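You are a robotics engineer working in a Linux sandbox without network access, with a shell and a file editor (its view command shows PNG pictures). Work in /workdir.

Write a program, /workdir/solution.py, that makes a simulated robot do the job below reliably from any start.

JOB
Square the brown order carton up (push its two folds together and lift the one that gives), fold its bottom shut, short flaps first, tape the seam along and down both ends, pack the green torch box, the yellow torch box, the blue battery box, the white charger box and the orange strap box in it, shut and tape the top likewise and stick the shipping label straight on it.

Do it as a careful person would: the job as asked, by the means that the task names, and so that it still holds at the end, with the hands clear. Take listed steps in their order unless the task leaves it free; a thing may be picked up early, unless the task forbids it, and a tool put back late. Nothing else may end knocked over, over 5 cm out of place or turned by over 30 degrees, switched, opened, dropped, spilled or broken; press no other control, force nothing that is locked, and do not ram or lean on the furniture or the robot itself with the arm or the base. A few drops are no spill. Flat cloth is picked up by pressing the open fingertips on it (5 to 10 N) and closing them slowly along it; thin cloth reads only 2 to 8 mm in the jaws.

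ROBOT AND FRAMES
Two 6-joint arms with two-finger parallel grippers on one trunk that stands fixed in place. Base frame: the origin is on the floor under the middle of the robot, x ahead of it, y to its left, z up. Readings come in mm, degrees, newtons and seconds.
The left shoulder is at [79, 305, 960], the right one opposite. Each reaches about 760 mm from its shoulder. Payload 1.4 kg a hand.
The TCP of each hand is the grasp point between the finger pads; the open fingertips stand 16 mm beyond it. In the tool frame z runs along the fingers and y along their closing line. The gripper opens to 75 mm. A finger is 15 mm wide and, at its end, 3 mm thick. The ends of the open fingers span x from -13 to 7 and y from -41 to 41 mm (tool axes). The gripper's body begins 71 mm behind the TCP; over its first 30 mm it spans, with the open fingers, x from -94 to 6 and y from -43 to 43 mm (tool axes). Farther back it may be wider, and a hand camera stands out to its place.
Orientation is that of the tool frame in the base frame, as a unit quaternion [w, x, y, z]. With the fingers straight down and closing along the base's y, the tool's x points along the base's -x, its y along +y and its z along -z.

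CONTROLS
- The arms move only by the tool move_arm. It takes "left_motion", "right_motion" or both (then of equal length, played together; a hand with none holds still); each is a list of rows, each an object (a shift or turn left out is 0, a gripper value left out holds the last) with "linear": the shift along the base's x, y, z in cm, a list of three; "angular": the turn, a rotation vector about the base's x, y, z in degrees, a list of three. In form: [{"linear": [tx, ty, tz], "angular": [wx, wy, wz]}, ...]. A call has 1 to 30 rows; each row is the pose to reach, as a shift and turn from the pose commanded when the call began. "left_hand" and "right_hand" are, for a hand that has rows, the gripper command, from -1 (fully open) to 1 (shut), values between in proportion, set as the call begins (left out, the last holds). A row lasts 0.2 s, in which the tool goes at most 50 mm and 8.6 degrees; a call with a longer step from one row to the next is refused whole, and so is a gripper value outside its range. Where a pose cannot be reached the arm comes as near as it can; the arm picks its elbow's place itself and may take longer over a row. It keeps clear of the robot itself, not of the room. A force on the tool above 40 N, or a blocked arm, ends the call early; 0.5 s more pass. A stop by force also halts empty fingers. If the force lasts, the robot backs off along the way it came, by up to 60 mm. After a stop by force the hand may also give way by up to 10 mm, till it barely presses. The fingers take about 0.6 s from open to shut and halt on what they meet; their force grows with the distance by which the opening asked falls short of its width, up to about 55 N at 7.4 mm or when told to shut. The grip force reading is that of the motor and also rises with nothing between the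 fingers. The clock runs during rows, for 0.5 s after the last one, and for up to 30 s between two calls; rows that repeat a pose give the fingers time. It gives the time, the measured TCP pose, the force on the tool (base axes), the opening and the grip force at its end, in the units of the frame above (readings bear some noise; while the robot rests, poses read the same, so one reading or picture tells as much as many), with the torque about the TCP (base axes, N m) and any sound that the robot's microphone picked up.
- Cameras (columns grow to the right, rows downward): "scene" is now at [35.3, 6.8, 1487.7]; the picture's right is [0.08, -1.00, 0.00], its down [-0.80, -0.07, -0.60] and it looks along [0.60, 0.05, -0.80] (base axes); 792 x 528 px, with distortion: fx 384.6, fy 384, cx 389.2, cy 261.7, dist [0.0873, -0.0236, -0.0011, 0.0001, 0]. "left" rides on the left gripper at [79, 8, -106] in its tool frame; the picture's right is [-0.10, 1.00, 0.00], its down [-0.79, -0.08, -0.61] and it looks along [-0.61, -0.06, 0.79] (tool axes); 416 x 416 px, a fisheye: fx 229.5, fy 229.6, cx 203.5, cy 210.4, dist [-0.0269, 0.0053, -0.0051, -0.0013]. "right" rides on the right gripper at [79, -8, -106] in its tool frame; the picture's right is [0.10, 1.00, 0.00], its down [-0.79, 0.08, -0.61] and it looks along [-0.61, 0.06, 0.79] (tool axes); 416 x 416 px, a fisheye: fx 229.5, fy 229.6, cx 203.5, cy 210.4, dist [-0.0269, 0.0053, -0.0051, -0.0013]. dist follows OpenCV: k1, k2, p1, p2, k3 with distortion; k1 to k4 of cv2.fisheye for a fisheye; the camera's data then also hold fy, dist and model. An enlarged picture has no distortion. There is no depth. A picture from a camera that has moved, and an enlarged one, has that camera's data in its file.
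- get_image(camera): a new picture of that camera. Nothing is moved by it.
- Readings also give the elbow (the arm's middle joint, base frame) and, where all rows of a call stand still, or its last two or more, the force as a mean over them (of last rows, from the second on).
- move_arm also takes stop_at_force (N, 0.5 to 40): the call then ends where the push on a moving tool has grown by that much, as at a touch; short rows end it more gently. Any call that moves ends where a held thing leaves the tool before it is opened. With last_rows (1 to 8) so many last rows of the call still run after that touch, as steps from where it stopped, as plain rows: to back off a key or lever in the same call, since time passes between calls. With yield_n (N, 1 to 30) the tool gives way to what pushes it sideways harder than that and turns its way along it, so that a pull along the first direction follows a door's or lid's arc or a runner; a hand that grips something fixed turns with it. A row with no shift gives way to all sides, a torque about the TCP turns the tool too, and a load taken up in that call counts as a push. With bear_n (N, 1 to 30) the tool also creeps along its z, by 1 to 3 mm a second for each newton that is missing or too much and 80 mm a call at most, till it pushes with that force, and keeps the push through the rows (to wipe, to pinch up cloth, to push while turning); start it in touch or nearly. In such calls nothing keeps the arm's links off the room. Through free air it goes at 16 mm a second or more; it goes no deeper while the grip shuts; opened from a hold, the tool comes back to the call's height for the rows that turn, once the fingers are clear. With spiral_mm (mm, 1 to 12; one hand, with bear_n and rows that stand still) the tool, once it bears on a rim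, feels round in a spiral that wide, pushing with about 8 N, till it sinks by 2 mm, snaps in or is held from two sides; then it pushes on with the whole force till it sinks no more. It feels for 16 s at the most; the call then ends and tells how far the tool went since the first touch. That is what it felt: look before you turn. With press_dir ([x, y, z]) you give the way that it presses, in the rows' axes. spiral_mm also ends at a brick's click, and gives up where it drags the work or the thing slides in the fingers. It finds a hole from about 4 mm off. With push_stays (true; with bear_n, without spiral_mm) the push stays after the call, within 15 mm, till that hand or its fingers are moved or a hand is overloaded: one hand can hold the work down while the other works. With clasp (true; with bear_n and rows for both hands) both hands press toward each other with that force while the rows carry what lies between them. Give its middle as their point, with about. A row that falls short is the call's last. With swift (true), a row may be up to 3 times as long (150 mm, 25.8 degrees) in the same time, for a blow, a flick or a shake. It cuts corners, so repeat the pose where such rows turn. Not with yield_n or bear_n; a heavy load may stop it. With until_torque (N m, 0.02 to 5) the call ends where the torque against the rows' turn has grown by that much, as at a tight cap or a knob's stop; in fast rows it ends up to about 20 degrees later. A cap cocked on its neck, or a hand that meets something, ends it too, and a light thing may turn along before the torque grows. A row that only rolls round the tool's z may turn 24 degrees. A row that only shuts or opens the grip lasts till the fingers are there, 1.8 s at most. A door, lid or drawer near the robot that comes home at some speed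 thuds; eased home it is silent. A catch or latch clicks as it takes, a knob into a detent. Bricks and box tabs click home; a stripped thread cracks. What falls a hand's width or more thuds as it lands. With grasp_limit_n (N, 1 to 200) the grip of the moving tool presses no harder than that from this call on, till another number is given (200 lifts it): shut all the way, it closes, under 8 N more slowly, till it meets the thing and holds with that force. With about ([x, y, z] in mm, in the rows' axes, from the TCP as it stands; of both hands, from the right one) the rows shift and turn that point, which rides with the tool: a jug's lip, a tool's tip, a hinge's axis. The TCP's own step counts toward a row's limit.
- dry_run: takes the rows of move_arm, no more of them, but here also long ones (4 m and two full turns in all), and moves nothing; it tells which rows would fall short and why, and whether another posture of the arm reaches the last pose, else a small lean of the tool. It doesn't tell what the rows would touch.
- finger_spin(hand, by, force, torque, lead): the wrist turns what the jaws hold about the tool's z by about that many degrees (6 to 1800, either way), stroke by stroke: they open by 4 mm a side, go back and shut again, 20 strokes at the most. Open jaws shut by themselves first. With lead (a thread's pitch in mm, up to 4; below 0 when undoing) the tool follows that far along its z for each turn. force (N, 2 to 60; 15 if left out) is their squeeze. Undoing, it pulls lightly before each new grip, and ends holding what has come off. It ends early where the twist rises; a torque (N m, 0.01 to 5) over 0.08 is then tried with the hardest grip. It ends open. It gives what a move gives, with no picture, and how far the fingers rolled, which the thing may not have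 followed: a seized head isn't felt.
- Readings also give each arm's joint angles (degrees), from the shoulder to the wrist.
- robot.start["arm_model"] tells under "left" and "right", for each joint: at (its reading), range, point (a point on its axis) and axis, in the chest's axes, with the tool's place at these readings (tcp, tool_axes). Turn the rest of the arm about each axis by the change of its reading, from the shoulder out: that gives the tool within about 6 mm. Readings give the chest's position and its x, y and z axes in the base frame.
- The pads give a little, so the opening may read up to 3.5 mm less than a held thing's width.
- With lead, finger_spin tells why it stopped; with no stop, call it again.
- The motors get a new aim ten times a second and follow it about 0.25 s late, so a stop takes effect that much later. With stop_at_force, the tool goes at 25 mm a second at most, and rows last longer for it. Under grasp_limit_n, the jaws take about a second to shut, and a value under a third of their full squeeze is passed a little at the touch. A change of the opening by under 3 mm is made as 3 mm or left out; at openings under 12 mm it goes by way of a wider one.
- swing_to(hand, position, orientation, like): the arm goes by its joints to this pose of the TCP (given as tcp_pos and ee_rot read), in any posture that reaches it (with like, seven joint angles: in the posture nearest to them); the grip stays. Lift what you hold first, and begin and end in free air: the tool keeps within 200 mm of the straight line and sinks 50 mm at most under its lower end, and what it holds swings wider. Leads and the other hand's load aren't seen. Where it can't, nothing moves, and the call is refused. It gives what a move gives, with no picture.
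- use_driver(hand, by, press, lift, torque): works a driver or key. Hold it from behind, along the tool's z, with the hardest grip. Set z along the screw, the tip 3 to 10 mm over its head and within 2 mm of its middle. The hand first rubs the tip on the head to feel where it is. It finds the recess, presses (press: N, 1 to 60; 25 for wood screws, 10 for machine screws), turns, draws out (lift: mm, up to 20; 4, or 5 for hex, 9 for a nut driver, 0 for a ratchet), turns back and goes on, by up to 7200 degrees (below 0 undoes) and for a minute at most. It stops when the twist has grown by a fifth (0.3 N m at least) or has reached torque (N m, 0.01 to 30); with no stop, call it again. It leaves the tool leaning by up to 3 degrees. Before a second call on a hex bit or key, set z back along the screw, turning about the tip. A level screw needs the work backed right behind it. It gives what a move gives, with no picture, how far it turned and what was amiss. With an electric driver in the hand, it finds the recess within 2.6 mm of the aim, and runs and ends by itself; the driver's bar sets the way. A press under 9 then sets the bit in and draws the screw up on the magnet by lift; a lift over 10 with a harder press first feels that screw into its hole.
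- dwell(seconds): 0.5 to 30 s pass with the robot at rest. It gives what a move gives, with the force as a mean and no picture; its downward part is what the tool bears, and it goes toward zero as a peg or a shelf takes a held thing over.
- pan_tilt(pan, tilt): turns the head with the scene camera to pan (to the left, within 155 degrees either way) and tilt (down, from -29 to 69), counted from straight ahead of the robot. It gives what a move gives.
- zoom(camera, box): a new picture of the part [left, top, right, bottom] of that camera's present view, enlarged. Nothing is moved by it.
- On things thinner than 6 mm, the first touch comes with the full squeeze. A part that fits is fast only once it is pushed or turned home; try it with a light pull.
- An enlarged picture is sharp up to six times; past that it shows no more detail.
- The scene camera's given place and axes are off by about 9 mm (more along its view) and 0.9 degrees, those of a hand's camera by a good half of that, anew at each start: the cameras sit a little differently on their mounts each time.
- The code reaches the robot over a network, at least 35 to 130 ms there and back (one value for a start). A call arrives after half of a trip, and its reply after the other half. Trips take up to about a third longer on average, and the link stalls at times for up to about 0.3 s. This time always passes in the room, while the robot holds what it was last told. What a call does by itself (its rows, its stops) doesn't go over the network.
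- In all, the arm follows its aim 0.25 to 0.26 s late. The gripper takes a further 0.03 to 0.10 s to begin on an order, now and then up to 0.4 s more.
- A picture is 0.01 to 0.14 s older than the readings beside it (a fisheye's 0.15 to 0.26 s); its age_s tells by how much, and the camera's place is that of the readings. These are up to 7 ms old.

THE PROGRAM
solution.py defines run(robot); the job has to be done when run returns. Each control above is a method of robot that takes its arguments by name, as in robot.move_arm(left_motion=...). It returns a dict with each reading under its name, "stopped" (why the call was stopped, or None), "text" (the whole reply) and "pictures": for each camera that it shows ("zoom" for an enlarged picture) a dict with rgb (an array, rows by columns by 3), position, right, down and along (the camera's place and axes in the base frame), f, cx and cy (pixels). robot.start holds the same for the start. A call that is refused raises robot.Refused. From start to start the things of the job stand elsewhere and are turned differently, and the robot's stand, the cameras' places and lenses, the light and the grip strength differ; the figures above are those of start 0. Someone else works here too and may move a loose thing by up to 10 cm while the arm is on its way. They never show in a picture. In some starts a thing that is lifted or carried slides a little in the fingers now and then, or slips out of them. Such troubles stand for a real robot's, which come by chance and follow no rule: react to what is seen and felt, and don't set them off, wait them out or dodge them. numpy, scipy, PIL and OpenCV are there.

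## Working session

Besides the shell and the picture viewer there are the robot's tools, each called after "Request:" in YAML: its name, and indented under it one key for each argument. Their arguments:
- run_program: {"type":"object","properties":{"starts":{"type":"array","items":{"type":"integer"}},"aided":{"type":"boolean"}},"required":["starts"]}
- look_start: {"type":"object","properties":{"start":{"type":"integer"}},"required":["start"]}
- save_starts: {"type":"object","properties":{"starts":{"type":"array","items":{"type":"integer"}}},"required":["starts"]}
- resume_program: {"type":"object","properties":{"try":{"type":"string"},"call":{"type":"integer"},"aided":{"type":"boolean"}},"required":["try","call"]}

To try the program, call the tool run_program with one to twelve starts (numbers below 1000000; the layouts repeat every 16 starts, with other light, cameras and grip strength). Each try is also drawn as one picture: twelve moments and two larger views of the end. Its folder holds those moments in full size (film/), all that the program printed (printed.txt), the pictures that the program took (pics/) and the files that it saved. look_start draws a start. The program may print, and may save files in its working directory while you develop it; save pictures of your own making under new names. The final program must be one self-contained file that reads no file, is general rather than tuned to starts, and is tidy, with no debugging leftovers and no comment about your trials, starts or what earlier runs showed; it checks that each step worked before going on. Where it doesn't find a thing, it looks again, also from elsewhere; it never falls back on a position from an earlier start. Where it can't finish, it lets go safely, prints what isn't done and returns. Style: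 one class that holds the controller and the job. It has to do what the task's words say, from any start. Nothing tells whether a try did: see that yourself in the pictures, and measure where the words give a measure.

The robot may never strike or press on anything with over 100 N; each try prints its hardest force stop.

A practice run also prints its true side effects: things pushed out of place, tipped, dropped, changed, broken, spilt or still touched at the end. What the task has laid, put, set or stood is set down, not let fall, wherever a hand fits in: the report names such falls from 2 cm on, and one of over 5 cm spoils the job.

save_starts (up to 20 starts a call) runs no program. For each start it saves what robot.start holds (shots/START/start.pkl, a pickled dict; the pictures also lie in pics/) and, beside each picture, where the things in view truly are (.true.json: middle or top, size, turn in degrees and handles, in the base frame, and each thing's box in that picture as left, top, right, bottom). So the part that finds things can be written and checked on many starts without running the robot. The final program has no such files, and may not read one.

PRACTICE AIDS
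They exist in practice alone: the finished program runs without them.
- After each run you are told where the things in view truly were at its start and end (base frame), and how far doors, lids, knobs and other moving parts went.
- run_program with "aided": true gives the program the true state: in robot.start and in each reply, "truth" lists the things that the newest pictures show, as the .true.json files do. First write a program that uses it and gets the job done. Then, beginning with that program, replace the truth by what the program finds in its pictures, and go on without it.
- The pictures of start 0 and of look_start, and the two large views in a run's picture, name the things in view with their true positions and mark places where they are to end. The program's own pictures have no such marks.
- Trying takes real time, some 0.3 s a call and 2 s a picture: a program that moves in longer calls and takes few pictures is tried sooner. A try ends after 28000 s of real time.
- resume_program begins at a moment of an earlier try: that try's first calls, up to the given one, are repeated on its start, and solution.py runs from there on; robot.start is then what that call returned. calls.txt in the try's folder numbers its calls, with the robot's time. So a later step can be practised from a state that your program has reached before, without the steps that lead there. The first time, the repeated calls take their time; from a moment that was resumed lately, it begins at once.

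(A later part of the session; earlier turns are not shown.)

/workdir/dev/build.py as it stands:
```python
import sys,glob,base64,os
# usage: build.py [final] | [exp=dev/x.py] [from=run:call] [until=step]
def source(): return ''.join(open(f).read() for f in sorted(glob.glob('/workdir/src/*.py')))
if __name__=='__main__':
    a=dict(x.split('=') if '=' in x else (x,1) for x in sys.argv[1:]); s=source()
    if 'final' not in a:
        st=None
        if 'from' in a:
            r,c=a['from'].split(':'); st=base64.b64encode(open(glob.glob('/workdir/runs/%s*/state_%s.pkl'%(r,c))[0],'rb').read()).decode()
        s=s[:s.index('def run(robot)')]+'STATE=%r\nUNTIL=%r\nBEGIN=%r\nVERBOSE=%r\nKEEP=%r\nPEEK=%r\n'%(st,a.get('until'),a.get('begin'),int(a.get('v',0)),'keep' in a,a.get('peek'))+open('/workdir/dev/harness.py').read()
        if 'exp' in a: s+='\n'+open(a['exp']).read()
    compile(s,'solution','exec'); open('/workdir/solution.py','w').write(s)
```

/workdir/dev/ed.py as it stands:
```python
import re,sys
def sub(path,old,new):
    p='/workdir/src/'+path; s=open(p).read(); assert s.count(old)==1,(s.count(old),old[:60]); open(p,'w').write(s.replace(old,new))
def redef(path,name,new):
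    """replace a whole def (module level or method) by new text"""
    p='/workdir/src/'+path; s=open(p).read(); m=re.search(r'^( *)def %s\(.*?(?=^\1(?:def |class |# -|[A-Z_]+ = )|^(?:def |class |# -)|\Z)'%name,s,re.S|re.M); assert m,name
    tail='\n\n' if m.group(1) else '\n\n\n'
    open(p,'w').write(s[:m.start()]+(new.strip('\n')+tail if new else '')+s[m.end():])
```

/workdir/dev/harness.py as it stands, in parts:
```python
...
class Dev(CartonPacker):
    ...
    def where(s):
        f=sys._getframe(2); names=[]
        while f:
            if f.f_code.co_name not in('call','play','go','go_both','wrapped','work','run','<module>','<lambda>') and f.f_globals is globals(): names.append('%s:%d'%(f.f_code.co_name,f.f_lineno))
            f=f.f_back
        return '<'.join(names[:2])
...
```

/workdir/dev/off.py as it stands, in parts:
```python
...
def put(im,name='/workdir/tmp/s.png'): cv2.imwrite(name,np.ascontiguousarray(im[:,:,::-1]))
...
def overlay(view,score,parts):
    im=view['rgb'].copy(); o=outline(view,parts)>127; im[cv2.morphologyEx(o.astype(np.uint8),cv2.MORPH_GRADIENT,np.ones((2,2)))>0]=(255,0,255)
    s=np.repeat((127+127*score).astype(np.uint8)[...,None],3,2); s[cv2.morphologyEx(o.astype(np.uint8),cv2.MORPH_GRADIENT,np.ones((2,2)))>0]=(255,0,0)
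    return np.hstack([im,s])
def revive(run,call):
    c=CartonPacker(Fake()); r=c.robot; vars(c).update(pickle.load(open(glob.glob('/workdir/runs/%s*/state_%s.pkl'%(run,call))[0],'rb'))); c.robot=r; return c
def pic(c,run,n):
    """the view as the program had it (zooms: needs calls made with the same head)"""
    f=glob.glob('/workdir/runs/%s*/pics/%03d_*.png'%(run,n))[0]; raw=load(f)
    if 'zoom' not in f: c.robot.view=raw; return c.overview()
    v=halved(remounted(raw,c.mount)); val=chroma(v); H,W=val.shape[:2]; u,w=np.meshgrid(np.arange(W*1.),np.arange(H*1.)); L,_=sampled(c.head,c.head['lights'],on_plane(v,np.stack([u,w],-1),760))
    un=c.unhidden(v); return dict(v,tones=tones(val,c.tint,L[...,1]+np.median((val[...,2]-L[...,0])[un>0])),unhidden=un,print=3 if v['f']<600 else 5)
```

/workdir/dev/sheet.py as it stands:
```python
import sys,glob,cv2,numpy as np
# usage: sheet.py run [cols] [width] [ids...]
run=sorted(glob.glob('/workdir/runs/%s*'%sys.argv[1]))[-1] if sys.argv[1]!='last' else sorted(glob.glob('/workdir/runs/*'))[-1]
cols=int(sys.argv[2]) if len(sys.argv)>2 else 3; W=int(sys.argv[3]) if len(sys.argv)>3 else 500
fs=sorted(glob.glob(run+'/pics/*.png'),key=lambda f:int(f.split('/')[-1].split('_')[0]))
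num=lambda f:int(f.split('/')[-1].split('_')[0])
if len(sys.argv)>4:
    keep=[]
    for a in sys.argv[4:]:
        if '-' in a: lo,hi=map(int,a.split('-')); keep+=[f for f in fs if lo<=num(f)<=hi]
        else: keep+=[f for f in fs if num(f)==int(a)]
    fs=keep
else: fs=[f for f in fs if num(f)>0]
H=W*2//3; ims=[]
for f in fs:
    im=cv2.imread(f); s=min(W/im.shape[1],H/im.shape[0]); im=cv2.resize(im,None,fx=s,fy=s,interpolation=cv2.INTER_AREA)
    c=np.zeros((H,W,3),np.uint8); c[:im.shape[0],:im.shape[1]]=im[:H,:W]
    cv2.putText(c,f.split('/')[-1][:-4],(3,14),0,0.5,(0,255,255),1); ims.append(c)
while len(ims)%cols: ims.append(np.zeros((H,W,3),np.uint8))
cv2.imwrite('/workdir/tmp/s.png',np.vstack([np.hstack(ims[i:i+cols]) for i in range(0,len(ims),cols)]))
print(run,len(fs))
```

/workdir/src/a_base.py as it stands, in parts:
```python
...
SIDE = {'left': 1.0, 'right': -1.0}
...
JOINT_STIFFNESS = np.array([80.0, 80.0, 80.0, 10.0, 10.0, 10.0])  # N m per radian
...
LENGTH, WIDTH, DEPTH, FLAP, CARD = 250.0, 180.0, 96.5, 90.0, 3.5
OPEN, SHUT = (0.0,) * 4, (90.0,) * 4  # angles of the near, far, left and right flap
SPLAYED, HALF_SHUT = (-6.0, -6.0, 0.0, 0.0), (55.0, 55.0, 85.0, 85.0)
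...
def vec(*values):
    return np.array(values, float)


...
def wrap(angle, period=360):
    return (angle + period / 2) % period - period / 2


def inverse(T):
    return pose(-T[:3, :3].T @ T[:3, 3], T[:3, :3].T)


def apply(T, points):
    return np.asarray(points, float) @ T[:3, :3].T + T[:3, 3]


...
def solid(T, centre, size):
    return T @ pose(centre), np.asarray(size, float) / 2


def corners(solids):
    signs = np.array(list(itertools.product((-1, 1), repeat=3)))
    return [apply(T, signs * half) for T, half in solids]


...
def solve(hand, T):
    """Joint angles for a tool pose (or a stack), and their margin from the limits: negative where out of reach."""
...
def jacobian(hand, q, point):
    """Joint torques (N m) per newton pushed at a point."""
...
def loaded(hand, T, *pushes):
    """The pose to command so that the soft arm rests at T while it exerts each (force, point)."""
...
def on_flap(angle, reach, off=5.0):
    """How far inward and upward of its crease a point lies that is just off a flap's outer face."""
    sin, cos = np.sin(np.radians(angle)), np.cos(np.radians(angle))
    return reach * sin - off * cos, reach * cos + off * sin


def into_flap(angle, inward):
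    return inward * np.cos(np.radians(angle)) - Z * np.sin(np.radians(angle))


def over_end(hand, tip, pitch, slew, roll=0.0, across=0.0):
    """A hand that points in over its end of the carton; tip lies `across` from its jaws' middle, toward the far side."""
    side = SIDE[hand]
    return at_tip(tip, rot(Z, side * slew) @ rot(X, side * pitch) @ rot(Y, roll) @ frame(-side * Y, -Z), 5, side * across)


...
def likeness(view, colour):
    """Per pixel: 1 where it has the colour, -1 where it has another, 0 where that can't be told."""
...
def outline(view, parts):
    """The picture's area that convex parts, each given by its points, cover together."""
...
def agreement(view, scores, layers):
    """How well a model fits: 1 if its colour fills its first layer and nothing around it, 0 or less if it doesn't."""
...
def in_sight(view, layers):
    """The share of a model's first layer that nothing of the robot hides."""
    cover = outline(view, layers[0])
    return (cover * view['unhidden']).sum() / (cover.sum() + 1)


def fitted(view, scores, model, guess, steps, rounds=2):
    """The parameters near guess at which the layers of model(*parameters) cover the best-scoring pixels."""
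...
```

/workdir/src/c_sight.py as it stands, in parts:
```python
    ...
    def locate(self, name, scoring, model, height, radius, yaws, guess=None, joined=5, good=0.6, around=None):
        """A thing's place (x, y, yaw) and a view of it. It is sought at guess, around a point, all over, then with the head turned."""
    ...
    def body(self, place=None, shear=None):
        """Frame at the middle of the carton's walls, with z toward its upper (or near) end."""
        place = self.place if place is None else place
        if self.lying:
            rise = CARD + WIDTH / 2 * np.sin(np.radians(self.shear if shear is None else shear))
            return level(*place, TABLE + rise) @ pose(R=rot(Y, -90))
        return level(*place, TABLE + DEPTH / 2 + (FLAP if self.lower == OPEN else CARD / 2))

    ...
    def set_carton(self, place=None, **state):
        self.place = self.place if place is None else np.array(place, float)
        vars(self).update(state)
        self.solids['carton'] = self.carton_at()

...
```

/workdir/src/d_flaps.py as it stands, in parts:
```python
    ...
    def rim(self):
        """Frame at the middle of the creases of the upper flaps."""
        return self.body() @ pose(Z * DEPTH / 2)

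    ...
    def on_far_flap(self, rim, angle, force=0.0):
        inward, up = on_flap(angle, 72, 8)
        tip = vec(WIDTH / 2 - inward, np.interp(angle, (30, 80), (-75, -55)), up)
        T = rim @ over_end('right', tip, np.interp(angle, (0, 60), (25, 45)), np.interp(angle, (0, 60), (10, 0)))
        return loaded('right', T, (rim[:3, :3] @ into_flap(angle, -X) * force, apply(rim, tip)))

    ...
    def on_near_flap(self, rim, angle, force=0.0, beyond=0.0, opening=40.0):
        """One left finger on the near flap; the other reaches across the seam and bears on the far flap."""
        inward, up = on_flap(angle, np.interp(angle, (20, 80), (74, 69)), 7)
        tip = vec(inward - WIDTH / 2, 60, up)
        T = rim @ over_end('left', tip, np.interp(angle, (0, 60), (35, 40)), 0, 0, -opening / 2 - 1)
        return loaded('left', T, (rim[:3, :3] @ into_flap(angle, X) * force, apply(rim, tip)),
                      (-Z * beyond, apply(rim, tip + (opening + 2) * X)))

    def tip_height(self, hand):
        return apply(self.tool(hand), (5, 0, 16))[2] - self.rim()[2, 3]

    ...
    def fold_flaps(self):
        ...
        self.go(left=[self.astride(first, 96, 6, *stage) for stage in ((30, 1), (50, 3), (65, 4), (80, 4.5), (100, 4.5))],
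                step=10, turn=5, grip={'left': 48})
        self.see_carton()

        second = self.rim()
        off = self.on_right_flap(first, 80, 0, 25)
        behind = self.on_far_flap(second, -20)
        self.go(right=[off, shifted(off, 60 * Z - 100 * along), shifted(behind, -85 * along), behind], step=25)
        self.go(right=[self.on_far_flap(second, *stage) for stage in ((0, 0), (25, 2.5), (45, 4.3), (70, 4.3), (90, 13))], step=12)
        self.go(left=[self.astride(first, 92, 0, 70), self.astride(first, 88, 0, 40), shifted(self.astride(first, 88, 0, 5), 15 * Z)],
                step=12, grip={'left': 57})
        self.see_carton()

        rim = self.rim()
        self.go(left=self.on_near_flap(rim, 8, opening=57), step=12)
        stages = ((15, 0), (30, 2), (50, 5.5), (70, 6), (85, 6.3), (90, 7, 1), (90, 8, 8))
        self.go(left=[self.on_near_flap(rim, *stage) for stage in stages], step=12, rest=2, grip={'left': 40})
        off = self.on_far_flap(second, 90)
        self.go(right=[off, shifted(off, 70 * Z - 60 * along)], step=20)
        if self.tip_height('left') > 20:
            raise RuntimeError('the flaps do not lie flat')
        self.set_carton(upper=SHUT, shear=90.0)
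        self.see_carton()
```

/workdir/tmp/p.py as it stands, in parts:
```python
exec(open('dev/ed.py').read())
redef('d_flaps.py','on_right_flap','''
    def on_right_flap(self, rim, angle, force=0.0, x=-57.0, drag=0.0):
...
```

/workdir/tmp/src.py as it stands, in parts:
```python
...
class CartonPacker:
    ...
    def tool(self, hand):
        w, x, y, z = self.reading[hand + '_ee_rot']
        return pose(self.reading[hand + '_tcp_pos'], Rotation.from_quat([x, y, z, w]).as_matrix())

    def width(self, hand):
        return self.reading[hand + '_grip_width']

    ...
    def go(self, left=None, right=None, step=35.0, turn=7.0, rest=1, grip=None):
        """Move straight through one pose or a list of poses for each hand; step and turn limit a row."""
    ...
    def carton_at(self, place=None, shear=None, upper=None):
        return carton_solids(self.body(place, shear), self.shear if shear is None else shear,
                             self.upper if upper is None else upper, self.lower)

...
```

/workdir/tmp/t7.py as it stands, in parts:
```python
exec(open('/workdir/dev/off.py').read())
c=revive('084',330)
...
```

```bash
cd /workdir && ls runs/087_start9/pics | grep png | tr '\n' ' '; cat > tmp/o2.py <<'E'
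exec(open('/workdir/dev/off.py').read())
c=revive('087',346)
fs=sorted(glob.glob('/workdir/runs/087*/pics/*.png')); n=int(fs[7].split('/')[-1][:3]); print(n)
v=pic(c,'087',n); self=c
flaps = corners([solid(self.rim(), (15, 0, 55), (WIDTH + 50, LENGTH + 50, 110))])
goods = corners([solid(self.rim(), (0, 0, -35), (WIDTH, LENGTH - 40, 0))])
score = likeness(v, 'brown') * (outline(v, flaps) == 0)
score=np.where(outline(v, goods) > 0, score.clip(0), score)
parts=corners(c.carton_at()); print(agreement(v,[score],[parts]),in_sight(v,[parts]))
put(cv2.resize(np.vstack([overlay(v,score,parts),overlay(v,likeness(v,'brown'),parts)]),None,fx=1.6,fy=1.6))
E
python3 tmp/o2.py
```

```text
383_zoom.png 386_zoom.png 388_zoom.png 390_zoom.png 393_zoom.png 395_zoom.png 397_zoom.png 400_zoom.png 401_zoom.png 402_zoom.png 403_zoom.png 404_zoom.png 405_scene.png 406_zoom.png 408_scene.png 410_scene.png 411_zoom.png 412_zoom.png 414_scene.png 416_scene.png 417_zoom.png 400
0.5665826201438904 0.8209017540437085
```

View /workdir/tmp/s.png

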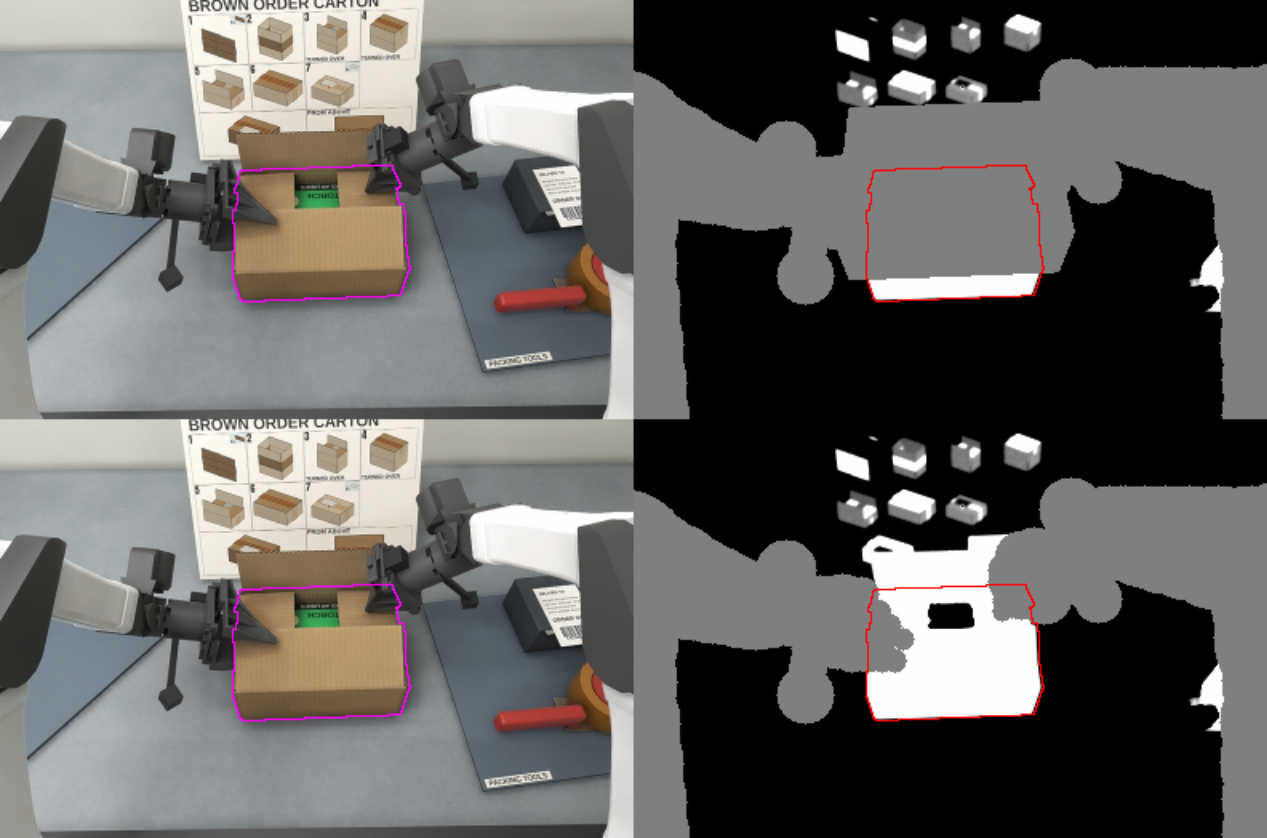

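```bash
cd /workdir && python3 - <<'E'
import sys; sys.path.insert(0,'dev')
from ed import *
redef('c_sight.py','see_carton','''
    def see_carton(self):
        """The carton's place, and the angle between its walls as long as that can change."""
        def model(x, y, yaw, shear=self.shear):
            return [corners(self.carton_at((x, y, yaw), shear))]

        def scoring(view):
            flaps = corners([solid(self.rim(), (15, 0, 55), (WIDTH + 50, LENGTH + 50, 110))]) if self.upper == HALF_SHUT else []
            goods = corners([solid(self.rim(), (0, 0, -35), (WIDTH, LENGTH - 40, 0))]) if self.packed and self.upper != SHUT else []
            score = likeness(view, 'brown') * (outline(view, flaps) == 0)
            score = np.where(outline(view, corners(self.solids['card'])) > 0, score.clip(-1, 0), score)
            return [np.where(outline(view, goods) > 0, score.clip(0), score)]

        (x, y, yaw), view = self.locate('carton', scoring, model, self.body((0, 0, 0))[2, 3], 260, range(-45, 46, 15), self.place,
                                        good=0.3 if self.upper == HALF_SHUT else 0.55)
        place = vec(x, y, wrap(yaw, 180))
        if self.shear > 45 and self.upper == self.lower == OPEN:
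            *place, self.shear = fitted(view, scoring(view), model, vec(*place, self.shear), (5, 5, 2, 4))
        self.set_carton(place)
        return view
''')
E
python3 dev/build.py from=087:337 peek=fold_flaps,roll keep
```

```text
(no output)
```

Request:
resume_program:
  try: "087_start9"
  call: 337
  aided: true

```text
start 9: the program ran to its end; ended at 773 s after 67 calls; force stops 0; side effects: none; picture: runs/088_start9/film.png
truly, at the start (base frame, mm): brown order carton middle [399.0, 126.0, 742.0], turned -87.0 degrees; green torch box middle [551.0, 375.0, 776.0], turned -128.0 degrees; brown order carton inside top [357.0, 124.0, 833.0], turned -87.0 degrees; yellow torch box middle [480.0, 431.0, 776.0], turned -128.0 degrees; blue battery box middle [450.0, 521.0, 759.0], turned -128.0 degrees; white charger box middle [385.0, 440.0, 765.0], turned -128.0 degrees; orange strap box middle [363.0, 524.0, 760.0], turned -128.0 degrees; shipping label middle [488.0, -412.0, 823.0], turned -83.0 degrees; brown order carton back bottom flap middle [314.0, -58.0, 752.0], turned to 0.0 degrees (shut 90.0, open 0.0); brown order carton front bottom flap middle [305.0, 122.0, 742.0], turned to 0.0 degrees (shut 90.0, open 0.0); brown order carton back wall middle [407.0, -54.0, 752.0], turned to 178.0 degrees (shut 90.0, open 0.0); brown order carton left bottom flap middle [308.0, 157.0, 749.0], turned to 0.0 degrees (shut 90.0, open 0.0); order board middle [457.0, 449.0, 744.0], turned -128.0 degrees; brown order carton left wall middle [397.0, 161.0, 749.0], turned to 2.0 degrees (shut 90.0, open 0.0); brown order carton back top flap middle [501.0, -49.0, 752.0], turned to 0.0 degrees (shut 90.0, open 0.0); brown order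 carton left top flap middle [487.0, 165.0, 749.0], turned to 0.0 degrees (shut 90.0, open 0.0)
truly, at the end (base frame, mm): brown order carton middle [452.0, 268.0, 790.0], turned -75.0 degrees; green torch box middle [429.0, 240.0, 775.0], turned 105.0 degrees; brown order carton inside top [364.0, 243.0, 748.0], turned -75.0 degrees; shipping label middle [488.0, -412.0, 823.0], turned -83.0 degrees; red tape gun middle [355.0, -426.0, 777.0], turned -85.0 degrees; brown order carton left wall middle [331.0, 365.0, 790.0], turned to 89.4 degrees (shut 90.0, open 0.0); brown order carton left top flap middle [343.0, 321.0, 837.0], turned to 86.4 degrees (shut 90.0, open 0.0); brown order carton back top flap middle [304.0, 225.0, 873.0], turned to 39.7 degrees (shut 90.0, open 0.0)
truly, parts that move: brown order carton back bottom flap turns from 90 (shut) to 0 (open) degrees: 0 at the start, 0 to 0 on the way, 0 at the end; brown order carton front bottom flap turns from 90 (shut) to 0 (open) degrees: 0 at the start, 0 to 90 on the way, 90 at the end; brown order carton back wall turns from 90 (shut) to 0 (open) degrees: 178 at the start, 90.4 to 178 on the way, 90.6 at the end; brown order carton left bottom flap turns from 90 (shut) to 0 (open) degrees: 0 at the start, 0 to 89.8 on the way, 89.7 at the end; brown order carton left wall turns from 90 (shut) to 0 (open) degrees: 2 at the start, 2 to 89.6 on the way, 89.4 at the end; brown order carton back top flap turns from 90 (shut) to 0 (open) degrees: 0 at the start, -12.3 to 70.8 on the way, 39.7 at the end; brown order carton left top flap turns from 90 (shut) to 0 (open) degrees: 0 at the start, 0 to 88.6 on the way, 86.4 at the end; brown order carton right wall turns from 90 (shut) to 0 (open) degrees: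 89.6 at the start, 89.4 to 89.6 on the way, 89.4 at the end
#404 END step 14 t=773 cpu=8
```

```bash
cd /workdir && cat > dev/lg.sh <<'E'
#!/bin/bash
# usage: lg.sh run [egrep pattern] [width]
grep -vE "^#[0-9]+ (zoom|get_image)" /workdir/runs/$1*/log.txt | grep -E "${2:-.}" | sed -E "s/<(main|go):[0-9]+//; s/ g \[.*//; s/(kw|lw|rw) [-0-9.]+ ?//g; s/array\(//; s/  +/ /g" | cut -c1-${3:-210}
E
chmod +x dev/lg.sh; dev/lg.sh 088 "see_|peek|STEP|!|FAIL|END" | sed -E "s/(fbf|kbf|lbf|rbf) [-0-9.]+ ?//g"
```

```text
#337 STEP 12 fold the top shut t=626
#340 see_carton [445.9 2.7 1.4] 90.0 ('err', [ 3.4, -0.3, 0. ]), 0.3, 89.6)
#342 peek fold_flaps:1212 (([534.0, 5.0, 790.0], -89.0, 90), 'ktf -1.6 ftf -3.2 ltf 41.7 rtf 35.5 ') 12
#344 peek fold_flaps:1213 (([534.0, 5.0, 790.0], -89.0, 90), 'ktf -1.6 ftf -3.2 ltf 86.1 rtf 86.8 ') 12
#346 peek fold_flaps:1216 (([534.0, 5.0, 790.0], -89.0, 90), 'ktf 55.9 ftf -3.2 ltf 87.6 rtf 88.1 ') 12
#347 see_carton [446.4 2.4 1.1] 90.0 ('err', [ 3.9, -0.6, 0. ]), -0.0, 89.6)
#349 peek fold_flaps:1223 (([534.0, 5.0, 790.0], -89.0, 90), 'ktf 55.9 ftf -3.2 ltf 87.6 rtf 88.1 ') 12
#351 peek fold_flaps:1224 (([534.0, 4.0, 790.0], -89.0, 90), 'ktf 55.9 ftf 37 ltf 87.6 rtf 88.1 ') 12
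#353 peek fold_flaps:1225 (([534.0, 4.0, 790.0], -89.0, 90), 'ktf 30 ftf 38.1 ltf 86.8 rtf 86 ') 12
#354 see_carton [445.4 3. 0.4] 90.0 ('err', [3.4, 0. , 0. ]), -0.0, 89.6)
#356 peek fold_flaps:1230 (([534.0, 4.0, 790.0], -89.0, 90), 'ktf 30 ftf 38.1 ltf 86.8 rtf 86 ') 12
#358 peek fold_flaps:1232 (([534.0, 4.0, 790.0], -90.0, 90), 'ktf 70.7 ftf 56.5 ltf 88.6 rtf 88.8 ') 12
#360 peek fold_flaps:1234 (([533.0, 4.0, 790.0], -90.0, 90), 'ktf 70.7 ftf 56.6 ltf 88.6 rtf 88.8 ') 12
#361 see_carton [444.9 3.1 0.3] 90.0 ('err', [3.4, 0.1, 0. ]), 0.1, 89.6)
#361 STEP 13 tape the top t=667
#362 see_gun gun [ 354.5 -419.5 777. ] err [1.5 0.5 0. ] -0.1
#364 see_gun gun [ 356.2 -420.6 777. ] err [ 3.2 -0.6 0. ] 0.7
#370 see_carton [445. 2.9 0.2] 90.0 ('err', [ 3.5, -1.1, 0. ]), 0.2, 0)
#373 ! roll:1344<tape_seam:1349 ['heard: rip']
#374 peek roll:1344<tape_seam:1349 (([534.0, 4.0, 790.0], -90.0, 90), 'ktf 70.8 ftf 56.6 ltf 88.6 rtf 88.8') gun err [ 2.1 2.9 -0.4] roller [ 1.9 -135.8 -46.7] 118.0 85 1
#375 ! roll:1344<tape_seam:1350 ['heard: rip']
#376 peek roll:1344<tape_seam:1350 (([534.0, 4.0, 790.0], -90.0, 90), 'ktf 70.7 ftf 56.5 ltf 88.6 rtf 88.8') gun err [ 1.9 2.2 -0.3] roller [ -2.2 -123.6 11. ] 122.0 84 2
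#378 peek roll:1344<tape_seam:1351 (([534.0, 4.0, 790.0], -90.0, 90), 'ktf 70.4 ftf 56.4 ltf 88.5 rtf 88.8') gun err [-4.1 11.2 -2.9] roller [ -6.1 -105.6 4.8] -103.0 90 2
#381 ! roll:1344<tape_seam:1356 ['heard: snap']
#383 peek roll:1344<tape_seam:1356 (([487.0, 202.0, 790.0], -80.0, 90), 'ktf 39.5 ftf 54 ltf 88.1 rtf 87.4') gun err [-12.1 3.8 5.4] roller [-3.8 62.4 11.8] -73.0 95 2
#387 peek roll:1344<tape_seam:1359 (([475.0, 245.0, 790.0], -77.0, 90), 'ktf 39.6 ftf 44.7 ltf 87.5 rtf 87.2 ') gun err [-12.9 3.5 4.7] roller [ 3. 107.9 23.7] -72.0 97 2
#389 peek roll:1344<tape_seam:1360 (([474.0, 245.0, 790.0], -77.0, 90), 'ktf 39.6 ftf 54.6 ltf 88.1 rtf 87.4 ') gun err [-11.8 0.3 5.8] roller [ 6.8 102. 7.7] -70.0 96 2
#391 peek roll:1344<tape_seam:1361 (([474.0, 245.0, 790.0], -77.0, 90), 'ktf 43.7 ftf 55.4 ltf 88.1 rtf 87.5 ') gun err [-12.1 1.9 3. ] roller [ 11.7 102.2 0.8] -70.0 99 2
#393 peek roll:1344<tape_seam:1362 (([474.0, 246.0, 790.0], -77.0, 90), 'ktf 47.4 ftf 55.8 ltf 88.2 rtf 87.7 ') gun err [-13.7 3.7 5. ] roller [ 14.4 105.9 1.7] -72.0 97 2
#397 peek roll:1344<tape_seam:1365 (([452.0, 268.0, 790.0], -75.0, 90), 'ktf 39.7 ftf 31.6 ltf 86.4 rtf 87.2 ') gun err [-6.3 -1.7 1.8] roller [ 2.2 -0.3 42.5] -39.0 97 2
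#404 END step 14 t=773 cpu=8
```

```bash
cd /workdir && dev/lg.sh 088 "^#(345|348|350|352|355|357|359) "; ls runs/088_start9/pics | grep png | head -14 | tr '\n' ' '; python3 - <<'E'
import glob,subprocess
fs=sorted(glob.glob('/workdir/runs/088*/pics/*.png')); ids=[f.split('/')[-1][:3] for f in fs]
subprocess.run(['python3','dev/sheet.py','088','2','700']+[ids[i] for i in (5,6,7,10)])
E
```

```text
#345 fold_flaps:1216 l p [401.8 85.9 866.8] lag [ 3.7 11.3 -45.2] F [-5.9 0.8 13.1] w 47.3 q [ 8 38 115 -1 21 41]
#348 fold_flaps:1223 r p [567.4 -82.9 911.3] lag [0.7 0.4 3.1] F [-1.1 0.3 -0.2] w 0.0 q [ 10 46 72 27 31 -51]
#350 fold_flaps:1224 r p [509.9 -73.7 878. ] lag [-79.1 -17.6 -71.6] F [ 5.5 -1.7 14. ] w 0.0 q [ 19 35 87 30 53 -65]
#352 fold_flaps:1225 l p [369.3 90.2 870.2] lag [ 0.4 -0.2 0.9] F [ 0.7 -0.1 -0.4] w 57.1 q [ 12 18 141 -29 24 -32]
#355 fold_flaps:1230 l p [387.7 72.6 925.8] lag [0. 0.2 0. ] F [-0.8 0.6 0. ] w 57.1 q [ 20 13 112 29 40 -57]
#357 fold_flaps:1232 l p [419.5 73.8 864. ] lag [-15.4 38.1 -69.6] F [-6.1 1.3 20.6] w 39.6 q [ 19 29 101 33 43 -60]
#359 fold_flaps:1234 r p [ 466.2 -120.8 926.8] lag [0.9 0.9 4.3] F [ 1.1 -0.3 -0.2] w 0.0 q [ 13 31 81 57 46 -73]
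391_zoom.png 394_zoom.png 396_zoom.png 398_zoom.png 401_zoom.png 402_zoom.png 404_zoom.png 406_zoom.png 408_zoom.png 409_zoom.png 411_zoom.png 413_zoom.png 415_zoom.png 416_zoom.png /workdir/runs/088_start9 4
```

View /workdir/tmp/s.png

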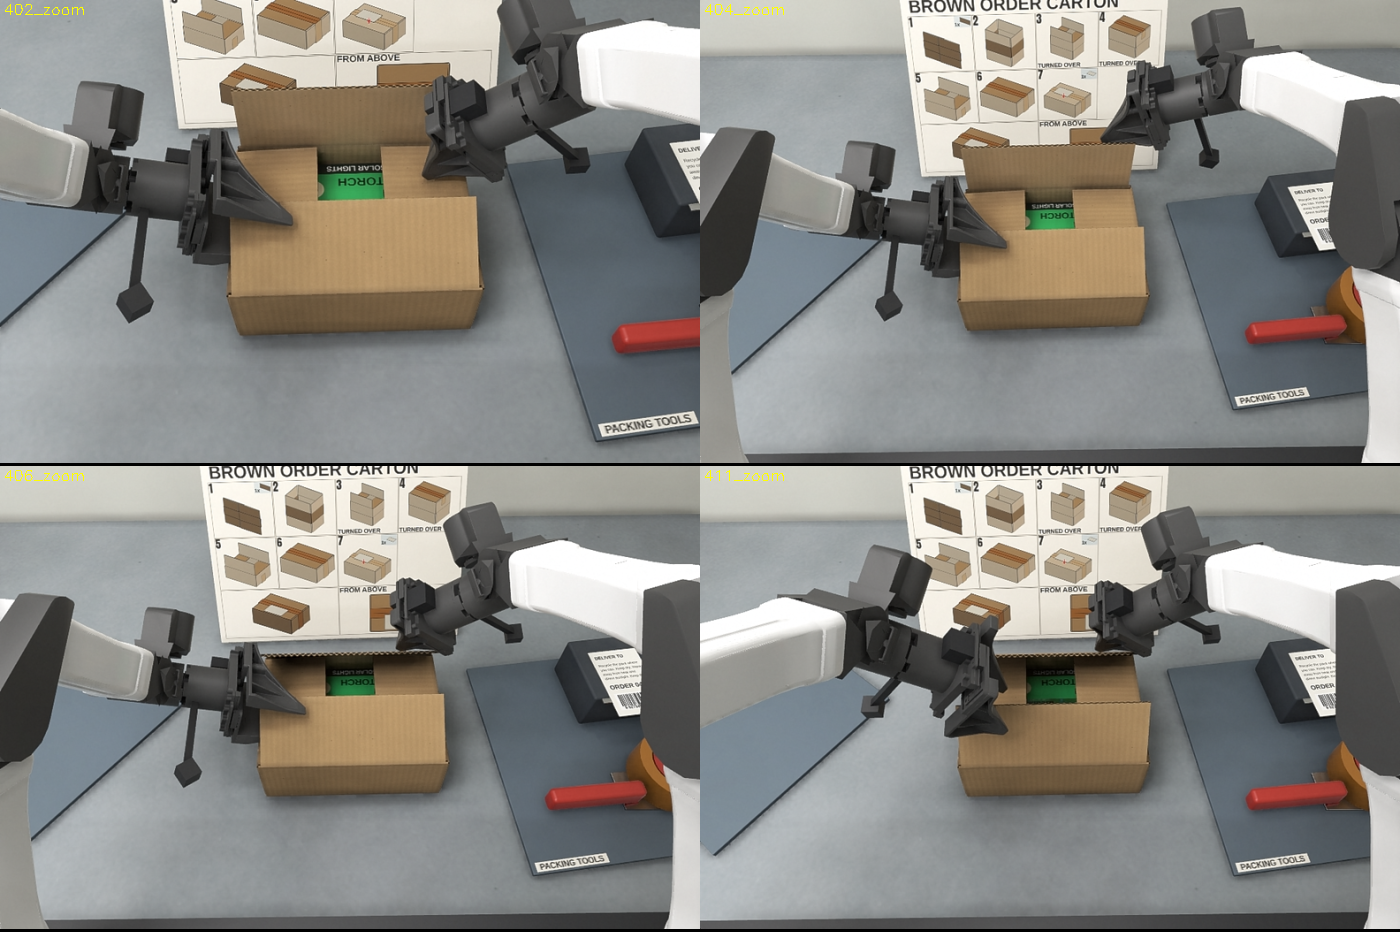

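```bash
cd /workdir
python3 - <<'E'
import sys; sys.path.insert(0,'dev')
from ed import *
f='d_flaps.py'
redef(f,'tip_height','''
    def fold_long_flap(self, hand, pushing, angle):
        """Follow the far flap down with the right hand or the near one with the left, pushing harder where it stays behind."""
        force, side = 5.8, SIDE[hand]
        for _ in range(6):
            self.go(**{hand: [pushing(stage, force) for stage in np.linspace(angle, min(angle + 36, 90), 3)[1:]]}, step=12, rest=2)
            x, _, z = apply(inverse(self.rim()) @ self.tool(hand), (5, -self.width(hand) / 2, 16))
            before, angle = angle, np.degrees(np.arctan2(WIDTH / 2 + side * x, z - CARD))
            if angle > 80:
                return
            force += 1.5 * (angle < before + 15)
        raise RuntimeError('a long flap does not go down')
''')
sub(f,"""        self.go(right=[self.on_far_flap(second, *stage) for stage in ((0, 0), (25, 2.5), (45, 4.3), (70, 4.3), (90, 13))], step=12)
""","""        self.go(right=self.on_far_flap(second, -5), step=12, rest=0)
        self.fold_long_flap('right', lambda angle, force: self.on_far_flap(second, angle, force), 0)
        self.go(right=self.on_far_flap(second, 90, 12), step=12)
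""")
sub(f,"""        stages = ((15, 0), (30, 2), (50, 5.5), (70, 6), (85, 6.3), (90, 7, 1), (90, 8, 8))
        self.go(left=[self.on_near_flap(rim, *stage) for stage in stages], step=12, rest=2, grip={'left': 40})
""","""        self.go(left=self.on_near_flap(rim, 20), step=12, rest=0, grip={'left': 40})
        self.fold_long_flap('left', lambda angle, force: self.on_near_flap(rim, angle, force), 25)
        self.go(left=[self.on_near_flap(rim, 90, 7, 1), self.on_near_flap(rim, 90, 8, 8)], step=12, rest=2)
""")
sub(f,"""        if self.tip_height('left') > 20:
            raise RuntimeError('the flaps do not lie flat')
""","")
E
python3 dev/build.py from=088:347 peek=fold_flaps,roll,fold_long_flap keep exp=dev/e43.py 2>&1 | tail -1; python3 dev/build.py from=087:337 peek=roll,fold_long_flap keep
```

```text
FileNotFoundError: [Errno 2] No such file or directory: 'dev/e43.py'
```

Request:
resume_program:
  try: "087_start9"
  call: 337
  aided: true

```text
start 9: the program ran to its end; ended at 662 s after 21 calls; force stops 0; side effects: od carton back top is still touched; od carton front top is still touched; od carton left top is still touched; picture: runs/089_start9/film.png
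truly, at the start (base frame, mm): brown order carton middle [399.0, 126.0, 742.0], turned -87.0 degrees; green torch box middle [551.0, 375.0, 776.0], turned -128.0 degrees; brown order carton inside top [357.0, 124.0, 833.0], turned -87.0 degrees; yellow torch box middle [480.0, 431.0, 776.0], turned -128.0 degrees; blue battery box middle [450.0, 521.0, 759.0], turned -128.0 degrees; white charger box middle [385.0, 440.0, 765.0], turned -128.0 degrees; orange strap box middle [363.0, 524.0, 760.0], turned -128.0 degrees; shipping label middle [488.0, -412.0, 823.0], turned -83.0 degrees; brown order carton back bottom flap middle [314.0, -58.0, 752.0], turned to 0.0 degrees (shut 90.0, open 0.0); brown order carton front bottom flap middle [305.0, 122.0, 742.0], turned to 0.0 degrees (shut 90.0, open 0.0); brown order carton back wall middle [407.0, -54.0, 752.0], turned to 178.0 degrees (shut 90.0, open 0.0); brown order carton left bottom flap middle [308.0, 157.0, 749.0], turned to 0.0 degrees (shut 90.0, open 0.0); order board middle [457.0, 449.0, 744.0], turned -128.0 degrees; brown order carton left wall middle [397.0, 161.0, 749.0], turned to 2.0 degrees (shut 90.0, open 0.0); brown order carton back top flap middle [501.0, -49.0, 752.0], turned to 0.0 degrees (shut 90.0, open 0.0); brown order carton left top flap middle [487.0, 165.0, 749.0], turned to 0.0 degrees (shut 90.0, open 0.0)
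truly, at the end (base frame, mm): brown order carton middle [527.0, -1.0, 790.0], turned -93.0 degrees; green torch box middle [496.0, -21.0, 775.0], turned 87.0 degrees; brown order carton inside top [435.0, 3.0, 748.0], turned -93.0 degrees; yellow torch box middle [373.0, -3.0, 775.0], turned 87.0 degrees; blue battery box middle [433.0, -49.0, 758.0], turned 86.0 degrees; white charger box middle [439.0, 43.0, 764.0], turned 87.0 degrees; orange strap box middle [433.0, -51.0, 781.0], turned 88.0 degrees; shipping label middle [488.0, -412.0, 823.0], turned -83.0 degrees; brown order carton left top flap middle [439.0, 83.0, 836.0], turned to 87.6 degrees (shut 90.0, open 0.0); brown order carton front top flap middle [501.0, 0.0, 876.0], turned to 34.3 degrees (shut 90.0, open 0.0); brown order carton back top flap middle [381.0, 4.0, 863.0], turned to 56.3 degrees (shut 90.0, open 0.0); brown order carton right top flap middle [431.0, -79.0, 836.0], turned to 88.1 degrees (shut 90.0, open 0.0); brown order carton left wall middle [441.0, 129.0, 790.0], turned to 89.6 degrees (shut 90.0, open 0.0); brown order carton back wall middle [343.0, 6.0, 790.0], turned to 90.4 degrees (shut 90.0, open 0.0); brown order carton right wall middle [429.0, -125.0, 790.0], turned to 89.6 degrees (shut 90.0, open 0.0); brown order carton left bottom flap middle [439.0, 83.0, 745.0], turned to 89.7 degrees (shut 90.0, open 0.0)
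truly, parts that move: brown order carton back bottom flap turns from 90 (shut) to 0 (open) degrees: 0 at the start, 0 to 90 on the way, 90 at the end; brown order carton front bottom flap turns from 90 (shut) to 0 (open) degrees: 0 at the start, 0 to 90 on the way, 90 at the end; brown order carton back wall turns from 90 (shut) to 0 (open) degrees: 178 at the start, 90.4 to 178 on the way, 90.4 at the end; brown order carton left bottom flap turns from 90 (shut) to 0 (open) degrees: 0 at the start, 0 to 89.7 on the way, 89.7 at the end; brown order carton left wall turns from 90 (shut) to 0 (open) degrees: 2 at the start, 2 to 89.6 on the way, 89.6 at the end; brown order carton back top flap turns from 90 (shut) to 0 (open) degrees: 0 at the start, -1.6 to 56.3 on the way, 56.3 at the end; brown order carton left top flap turns from 90 (shut) to 0 (open) degrees: 0 at the start, 0 to 87.6 on the way, 87.6 at the end; brown order carton front top flap turns from 90 (shut) to 0 (open) degrees: -3.2 at the start, -3.2 to 34.7 on the way, 34.3 at the end
#358 FAILED RuntimeError('a long flap does not go down') fold_long_flap:1192<fold_flaps:1234<go:1667<work:1586<main:1680<run:1685
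#358 END step 12 t=662 cpu=2
```

```bash
cd /workdir; dev/lg.sh 089 "see_|peek|STEP|!|FAIL|END|fold_long" | sed -E "s/(fbf|kbf|lbf|rbf) [-0-9.]+ ?//g"
```

```text
#337 STEP 12 fold the top shut t=626
#340 see_carton [446.2 2.5 1.2] 90.0 ('err', [ 3.7, -0.5, 0. ]), 0.1, 89.6)
#344 see_carton [446.4 2.6 0.8] 90.0 ('err', [ 3.9, -0.4, 0. ]), -0.3, 89.6)
#347 fold_long_flap:1186<fold_flaps:1234 r p [502.5 -91.5 903.2] lag [-40.4 9.3 -11.9] F [ 4. -1.8 0.5] w 0.0 q [ 14 37 80 42 42 -62]
#348 peek fold_long_flap:1186<fold_flaps:1234 (([530.0, 1.0, 790.0], -91.0, 90), 'ktf 56.2 ftf 26.2 ltf 87.6 rtf 88.1 ') 12
#349 fold_long_flap:1186<fold_flaps:1234 r p [502.9 -75.7 890.2] lag [-58.9 0.7 -34.7] F [ 5.4 -1.9 5.6] w 0.0 q [ 18 36 84 37 51 -65]
#350 peek fold_long_flap:1186<fold_flaps:1234 (([530.0, 1.0, 790.0], -91.0, 90), 'ktf 56.1 ftf 30.9 ltf 87.6 rtf 88.1 ') 12
#351 fold_long_flap:1186<fold_flaps:1234 r p [504. -72.3 883.6] lag [-64.4 -4. -43.9] F [ 5.1 -1.8 8.5] w 0.0 q [ 19 35 86 34 52 -65]
#352 peek fold_long_flap:1186<fold_flaps:1234 (([530.0, 1.0, 790.0], -91.0, 90), 'ktf 56.1 ftf 33.3 ltf 87.6 rtf 88.1 ') 12
#353 fold_long_flap:1186<fold_flaps:1234 r p [507.3 -70.7 876.6] lag [-69.9 -9.7 -48.6] F [ 6.9 -0.9 8. ] w 0.0 q [ 19 36 87 31 52 -65]
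#354 peek fold_long_flap:1186<fold_flaps:1234 (([530.0, 1.0, 790.0], -91.0, 90), 'ktf 56.1 ftf 34.7 ltf 87.6 rtf 88.1 ') 12
#355 fold_long_flap:1186<fold_flaps:1234 r p [506.8 -71.5 871.6] lag [-69.1 -12.8 -54.6] F [ 4.9 -1.2 9.4] w 0.0 q [ 19 36 88 30 53 -65]
#356 peek fold_long_flap:1186<fold_flaps:1234 (([527.0, -1.0, 790.0], -93.0, 90), 'ktf 56.3 ftf 34.1 ltf 87.6 rtf 88.1 ') 12
#357 fold_long_flap:1186<fold_flaps:1234 r p [506.3 -71.8 871.3] lag [-72.4 -16.4 -60.3] F [ 5.1 -1.7 13. ] w 0.0 q [ 19 36 88 30 53 -65]
#358 peek fold_long_flap:1186<fold_flaps:1234 (([527.0, -1.0, 790.0], -93.0, 90), 'ktf 56.3 ftf 34.3 ltf 87.6 rtf 88.1 ') 12
#358 FAILED RuntimeError('a long flap does not go down') fold_long_flap:1192<fold_flaps:1234<work:1586<main:1680<run:1685
#358 END step 12 t=662 cpu=2
```

```bash
cd /workdir && cat > tmp/t8.py <<'E'
exec(open('/workdir/dev/off.py').read())
c=revive('089',344)
def comp(hand,T,pt):
    q,_=solve(hand,T); J=jacobian(hand,q,apply(T,pt)); return 1000*J.T@np.diag(1/JOINT_STIFFNESS)@J   # mm/N
def run(hand,cmds,tau,err,pt,verbose=False):
    # frictionless tip on a flap; returns (beta,r) per command
    rim=c.rim(); s=SIDE[hand]; out=[]; beta=0 if hand=='right' else 25
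    for T,T0 in cmds:
        C=comp(hand,T0,pt); C=rim[:3,:3].T@C@rim[:3,:3]; p=apply(inverse(rim)@T,pt)+err; p=vec(WIDTH/2+s*p[0],p[2]); C=C[np.ix_((0,2),(0,2))]*np.array([[1,s],[s,1]])
        while True:
            b=np.radians(beta); n=vec(np.cos(b),-np.sin(b)); t=vec(np.sin(b),np.cos(b))
            N=max(0,(p@n+6)/(n@C@n)); r=(p-N*C@n)@t
            if N*r/1000<tau*min(1,(beta+3)/12) or beta>=90 or r>91: break
            beta+=1
        out.append((beta,int(r)))
    return out
def far(a,f,r=72):
    rim=c.rim(); inward, up = on_flap(a, r, 8)
    tip = vec(WIDTH / 2 - inward, np.interp(a, (30, 80), (-75, -55)), up)
    T = rim @ over_end('right', tip, np.interp(a, (0, 60), (25, 45)), np.interp(a, (0, 60), (10, 0)))
    return loaded('right', T, (rim[:3, :3] @ into_flap(a, -X) * f, apply(rim, tip))),T
def near(a,f,r=72,opening=40):
    rim=c.rim(); inward, up = on_flap(a, r, 7)
    tip = vec(inward - WIDTH / 2, 60, up)
    T = rim @ over_end('left', tip, np.interp(a, (0, 60), (35, 40)), 0, 0, -opening / 2 - 1)
    return loaded('left', T, (rim[:3, :3] @ into_flap(a, X) * f, apply(rim, tip))),T
if __name__=='__main__':
  print(comp('right',far(30,0)[0],(5,0,16))); print(comp('left',near(50,0)[0],(5,-21,16)))
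  for name,hand,fn,pt,S in (('old','right',far,(5,0,16),[(0,0),(25,2.5),(45,4.3),(70,4.3),(80,8),(90,13)]),('new','right',far,(5,0,16),[(18,5.8),(36,5.8),(50,5.8),(65,5.8),(80,5.8),(90,8)]),
     ('near','left',near,(5,-21,16),[(30,2,73),(50,5.5,71),(70,6,70),(85,6.3,69),(90,8,69)])):
    print(name)
    for tau in (0.28,0.37,0.46):
        for e in ((0,0,0),(0,0,-5)): print(tau,e,run(hand,[fn(*s) for s in S],tau,vec(*e),pt))
E
python3 tmp/t8.py
```

```text
[[ 6.7 -1.1  1.9]
 [-1.1  4.6  2.1]
 [ 1.9  2.1  5.6]]
[[ 7.3  0.3  1.3]
 [ 0.3  3.8 -2.1]
 [ 1.3 -2.1  4.1]]
old
0.28 (0, 0, 0) [(0, 71), (16, 73), (47, 74), (71, 74), (90, 88), (90, 79)]
0.28 (0, 0, -5) [(0, 66), (16, 68), (49, 71), (75, 74), (90, 86), (90, 77)]
0.37 (0, 0, 0) [(0, 71), (10, 73), (37, 71), (59, 66), (90, 88), (90, 79)]
0.37 (0, 0, -5) [(0, 66), (9, 68), (38, 67), (63, 65), (90, 86), (90, 77)]
0.46 (0, 0, 0) [(0, 71), (8, 73), (27, 68), (27, 48), (27, 30), (27, 6)]
0.46 (0, 0, -5) [(0, 66), (8, 68), (25, 63), (25, 43), (25, 25), (25, 0)]
new
0.28 (0, 0, 0) [(28, 75), (48, 79), (62, 82), (75, 83), (88, 82), (90, 75)]
0.28 (0, 0, -5) [(28, 71), (50, 75), (65, 80), (79, 83), (90, 82), (90, 73)]
0.37 (0, 0, 0) [(21, 74), (40, 76), (54, 77), (68, 77), (82, 76), (90, 75)]
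0.37 (0, 0, -5) [(21, 70), (41, 72), (56, 75), (72, 77), (87, 79), (90, 73)]
0.46 (0, 0, 0) [(15, 74), (31, 73), (43, 72), (54, 67), (54, 51), (54, 35)]
0.46 (0, 0, -5) [(14, 69), (31, 69), (43, 68), (56, 64), (56, 49), (56, 32)]
near
0.28 (0, 0, 0) [(25, 70), (55, 76), (75, 72), (90, 68), (90, 66)]
0.28 (0, 0, -5) [(25, 65), (58, 74), (79, 72), (90, 70), (90, 68)]
0.37 (0, 0, 0) [(25, 70), (50, 71), (71, 70), (87, 68), (90, 66)]
0.37 (0, 0, -5) [(25, 65), (54, 71), (75, 71), (90, 70), (90, 68)]
0.46 (0, 0, 0) [(25, 70), (25, 45), (25, 14), (25, -10), (25, -25)]
0.46 (0, 0, -5) [(25, 65), (25, 40), (25, 9), (25, -16), (25, -31)]
```

```bash
cd /workdir && cat > tmp/t9.py <<'E'
exec(open('/workdir/dev/off.py').read())
np.set_printoptions(precision=2)
for run,calls,hand in (('089',(345,346,347,349,351,353,355),'right'),('077',(105,),'right'),('087',(334,),'right'),('087',(334,),'left')):
  for n in calls:
    c=revive(run,n); A,T=c.aim[hand],c.tool(hand); qa,q=solve(hand,A)[0],solve(hand,T)[0]
    tq=np.radians(qa-q)*JOINT_STIFFNESS; J=jacobian(hand,q,apply(T,(5,0,16))); W=1/vec(1,1,1,.3,.3,.3)
    F=np.linalg.lstsq(J*W[:,None],tq*W,rcond=None)[0]
    r=inverse(c.rim()); print(run,n,'cmd',apply(r@A,(5,0,16)).round(1),'tip',apply(r@T,(5,0,16)).round(1),'z',(r@T)[:3,2],'tq',tq,'F',F.round(1),'res',tq-J@F)
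E
python3 tmp/t9.py; python3 - <<'E'
import glob,subprocess
fs=sorted(glob.glob('/workdir/runs/089*/pics/*.png')); ids=[f.split('/')[-1][:3] for f in fs]; print(ids)
import cv2,numpy as np
cv2.imwrite('/workdir/tmp/s.png',np.hstack([cv2.resize(cv2.imread(fs[i])[80:330,330:640],None,fx=2,fy=2,interpolation=cv2.INTER_CUBIC) for i in (2,4)]))
E
```

```text
089 345 cmd [122.1 -75.   64.9] tip [121.9 -75.2  61.8] z [ 0.16  0.89 -0.42] tq [ 0.13 -0.38 -0.53  0.11  0.06 -0.03] F [-0.3 -0.4  0.5] res [ 0.27 -0.13 -0.44  0.09  0.1  -0.04]
089 346 cmd [104.2 -75.   71. ] tip [110.  -77.9  66.5] z [ 0.17  0.89 -0.42] tq [ 0.49 -0.98 -0.1   0.27 -0.04  0.02] F [-1.5 -0.6  1.1] res [ 0.47 -0.49 -0.13  0.09  0.17 -0.05]
089 347 cmd [ 14.6 -75.8  39.2] tip [ 55.4 -85.7  51. ] z [ 0.06  0.77 -0.63] tq [ 2.39  0.8   1.78  1.09 -0.33  0.32] F [-5.   1.9 -1.7] res [ 0.46 -0.32  0.   -0.    0.14  0.07]
089 349 cmd [ -2.2 -70.3   2.5] tip [ 57.4 -71.7  37.1] z [ 0.11  0.69 -0.72] tq [ 2.65  2.95  3.46  1.43 -0.25  0.29] F [-5.2  2.4 -6.1] res [ 0.38 -0.31  0.24 -0.02  0.1   0.  ]
089 351 cmd [ -6.3 -71.7 -13.2] tip [ 59.  -68.4  30.5] z [ 0.13  0.69 -0.72] tq [ 2.51  3.92  4.07  1.51 -0.17  0.37] F [-4.9  2.5 -8. ] res [ 0.25 -0.26  0.3  -0.04  0.07  0.08]
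089 353 cmd [ -8.5 -75.8 -24.7] tip [ 62.5 -66.8  23.6] z [ 0.14  0.69 -0.71] tq [ 2.36  4.    4.57  1.7  -0.01  0.41] F [-5.3  1.6 -8.2] res [ 0.41 -0.41  0.48 -0.06  0.12  0.09]
089 355 cmd [ -8.1 -79.9 -35.7] tip [ 62.2 -67.7  18.5] z [ 0.14  0.68 -0.72] tq [1.99 5.06 4.57 1.63 0.04 0.34] F [ -4.2   2.  -10.1] res [ 0.11 -0.15  0.23 -0.03  0.03  0.06]
077 105 cmd [ -5.6 -82.2 -47.5] tip [ 29.1 -66.3  -3.5] z [ 0.03  0.67 -0.74] tq [0.76 4.72 3.29 0.93 0.56 0.13] F [ -1.9   0.6 -10.1] res [ 0.07  0.08 -0.2   0.01  0.02  0.02]
087 334 cmd [-145.1   20.6   53.9] tip [-107.8   27.5   64.3] z [-0.04  0.57 -0.82] tq [ 2.22  0.54  1.47  0.92 -0.44  0.26] F [-4.7  0.1 -1.3] res [ 0.64 -0.2   0.02 -0.    0.14  0.03]
087 334 cmd [135.5  39.   74.6] tip [106.9  30.4  66.6] z [ 0.36 -0.55 -0.75] tq [-1.59  1.13 -1.78 -0.68  0.43 -0.16] F [ 4.6  0.2 -1.3] res [-0.3   0.64 -1.22  0.1  -0.08  0.03]
['392', '395', '399', '403', '405', '407', '409', '412', '414']
```

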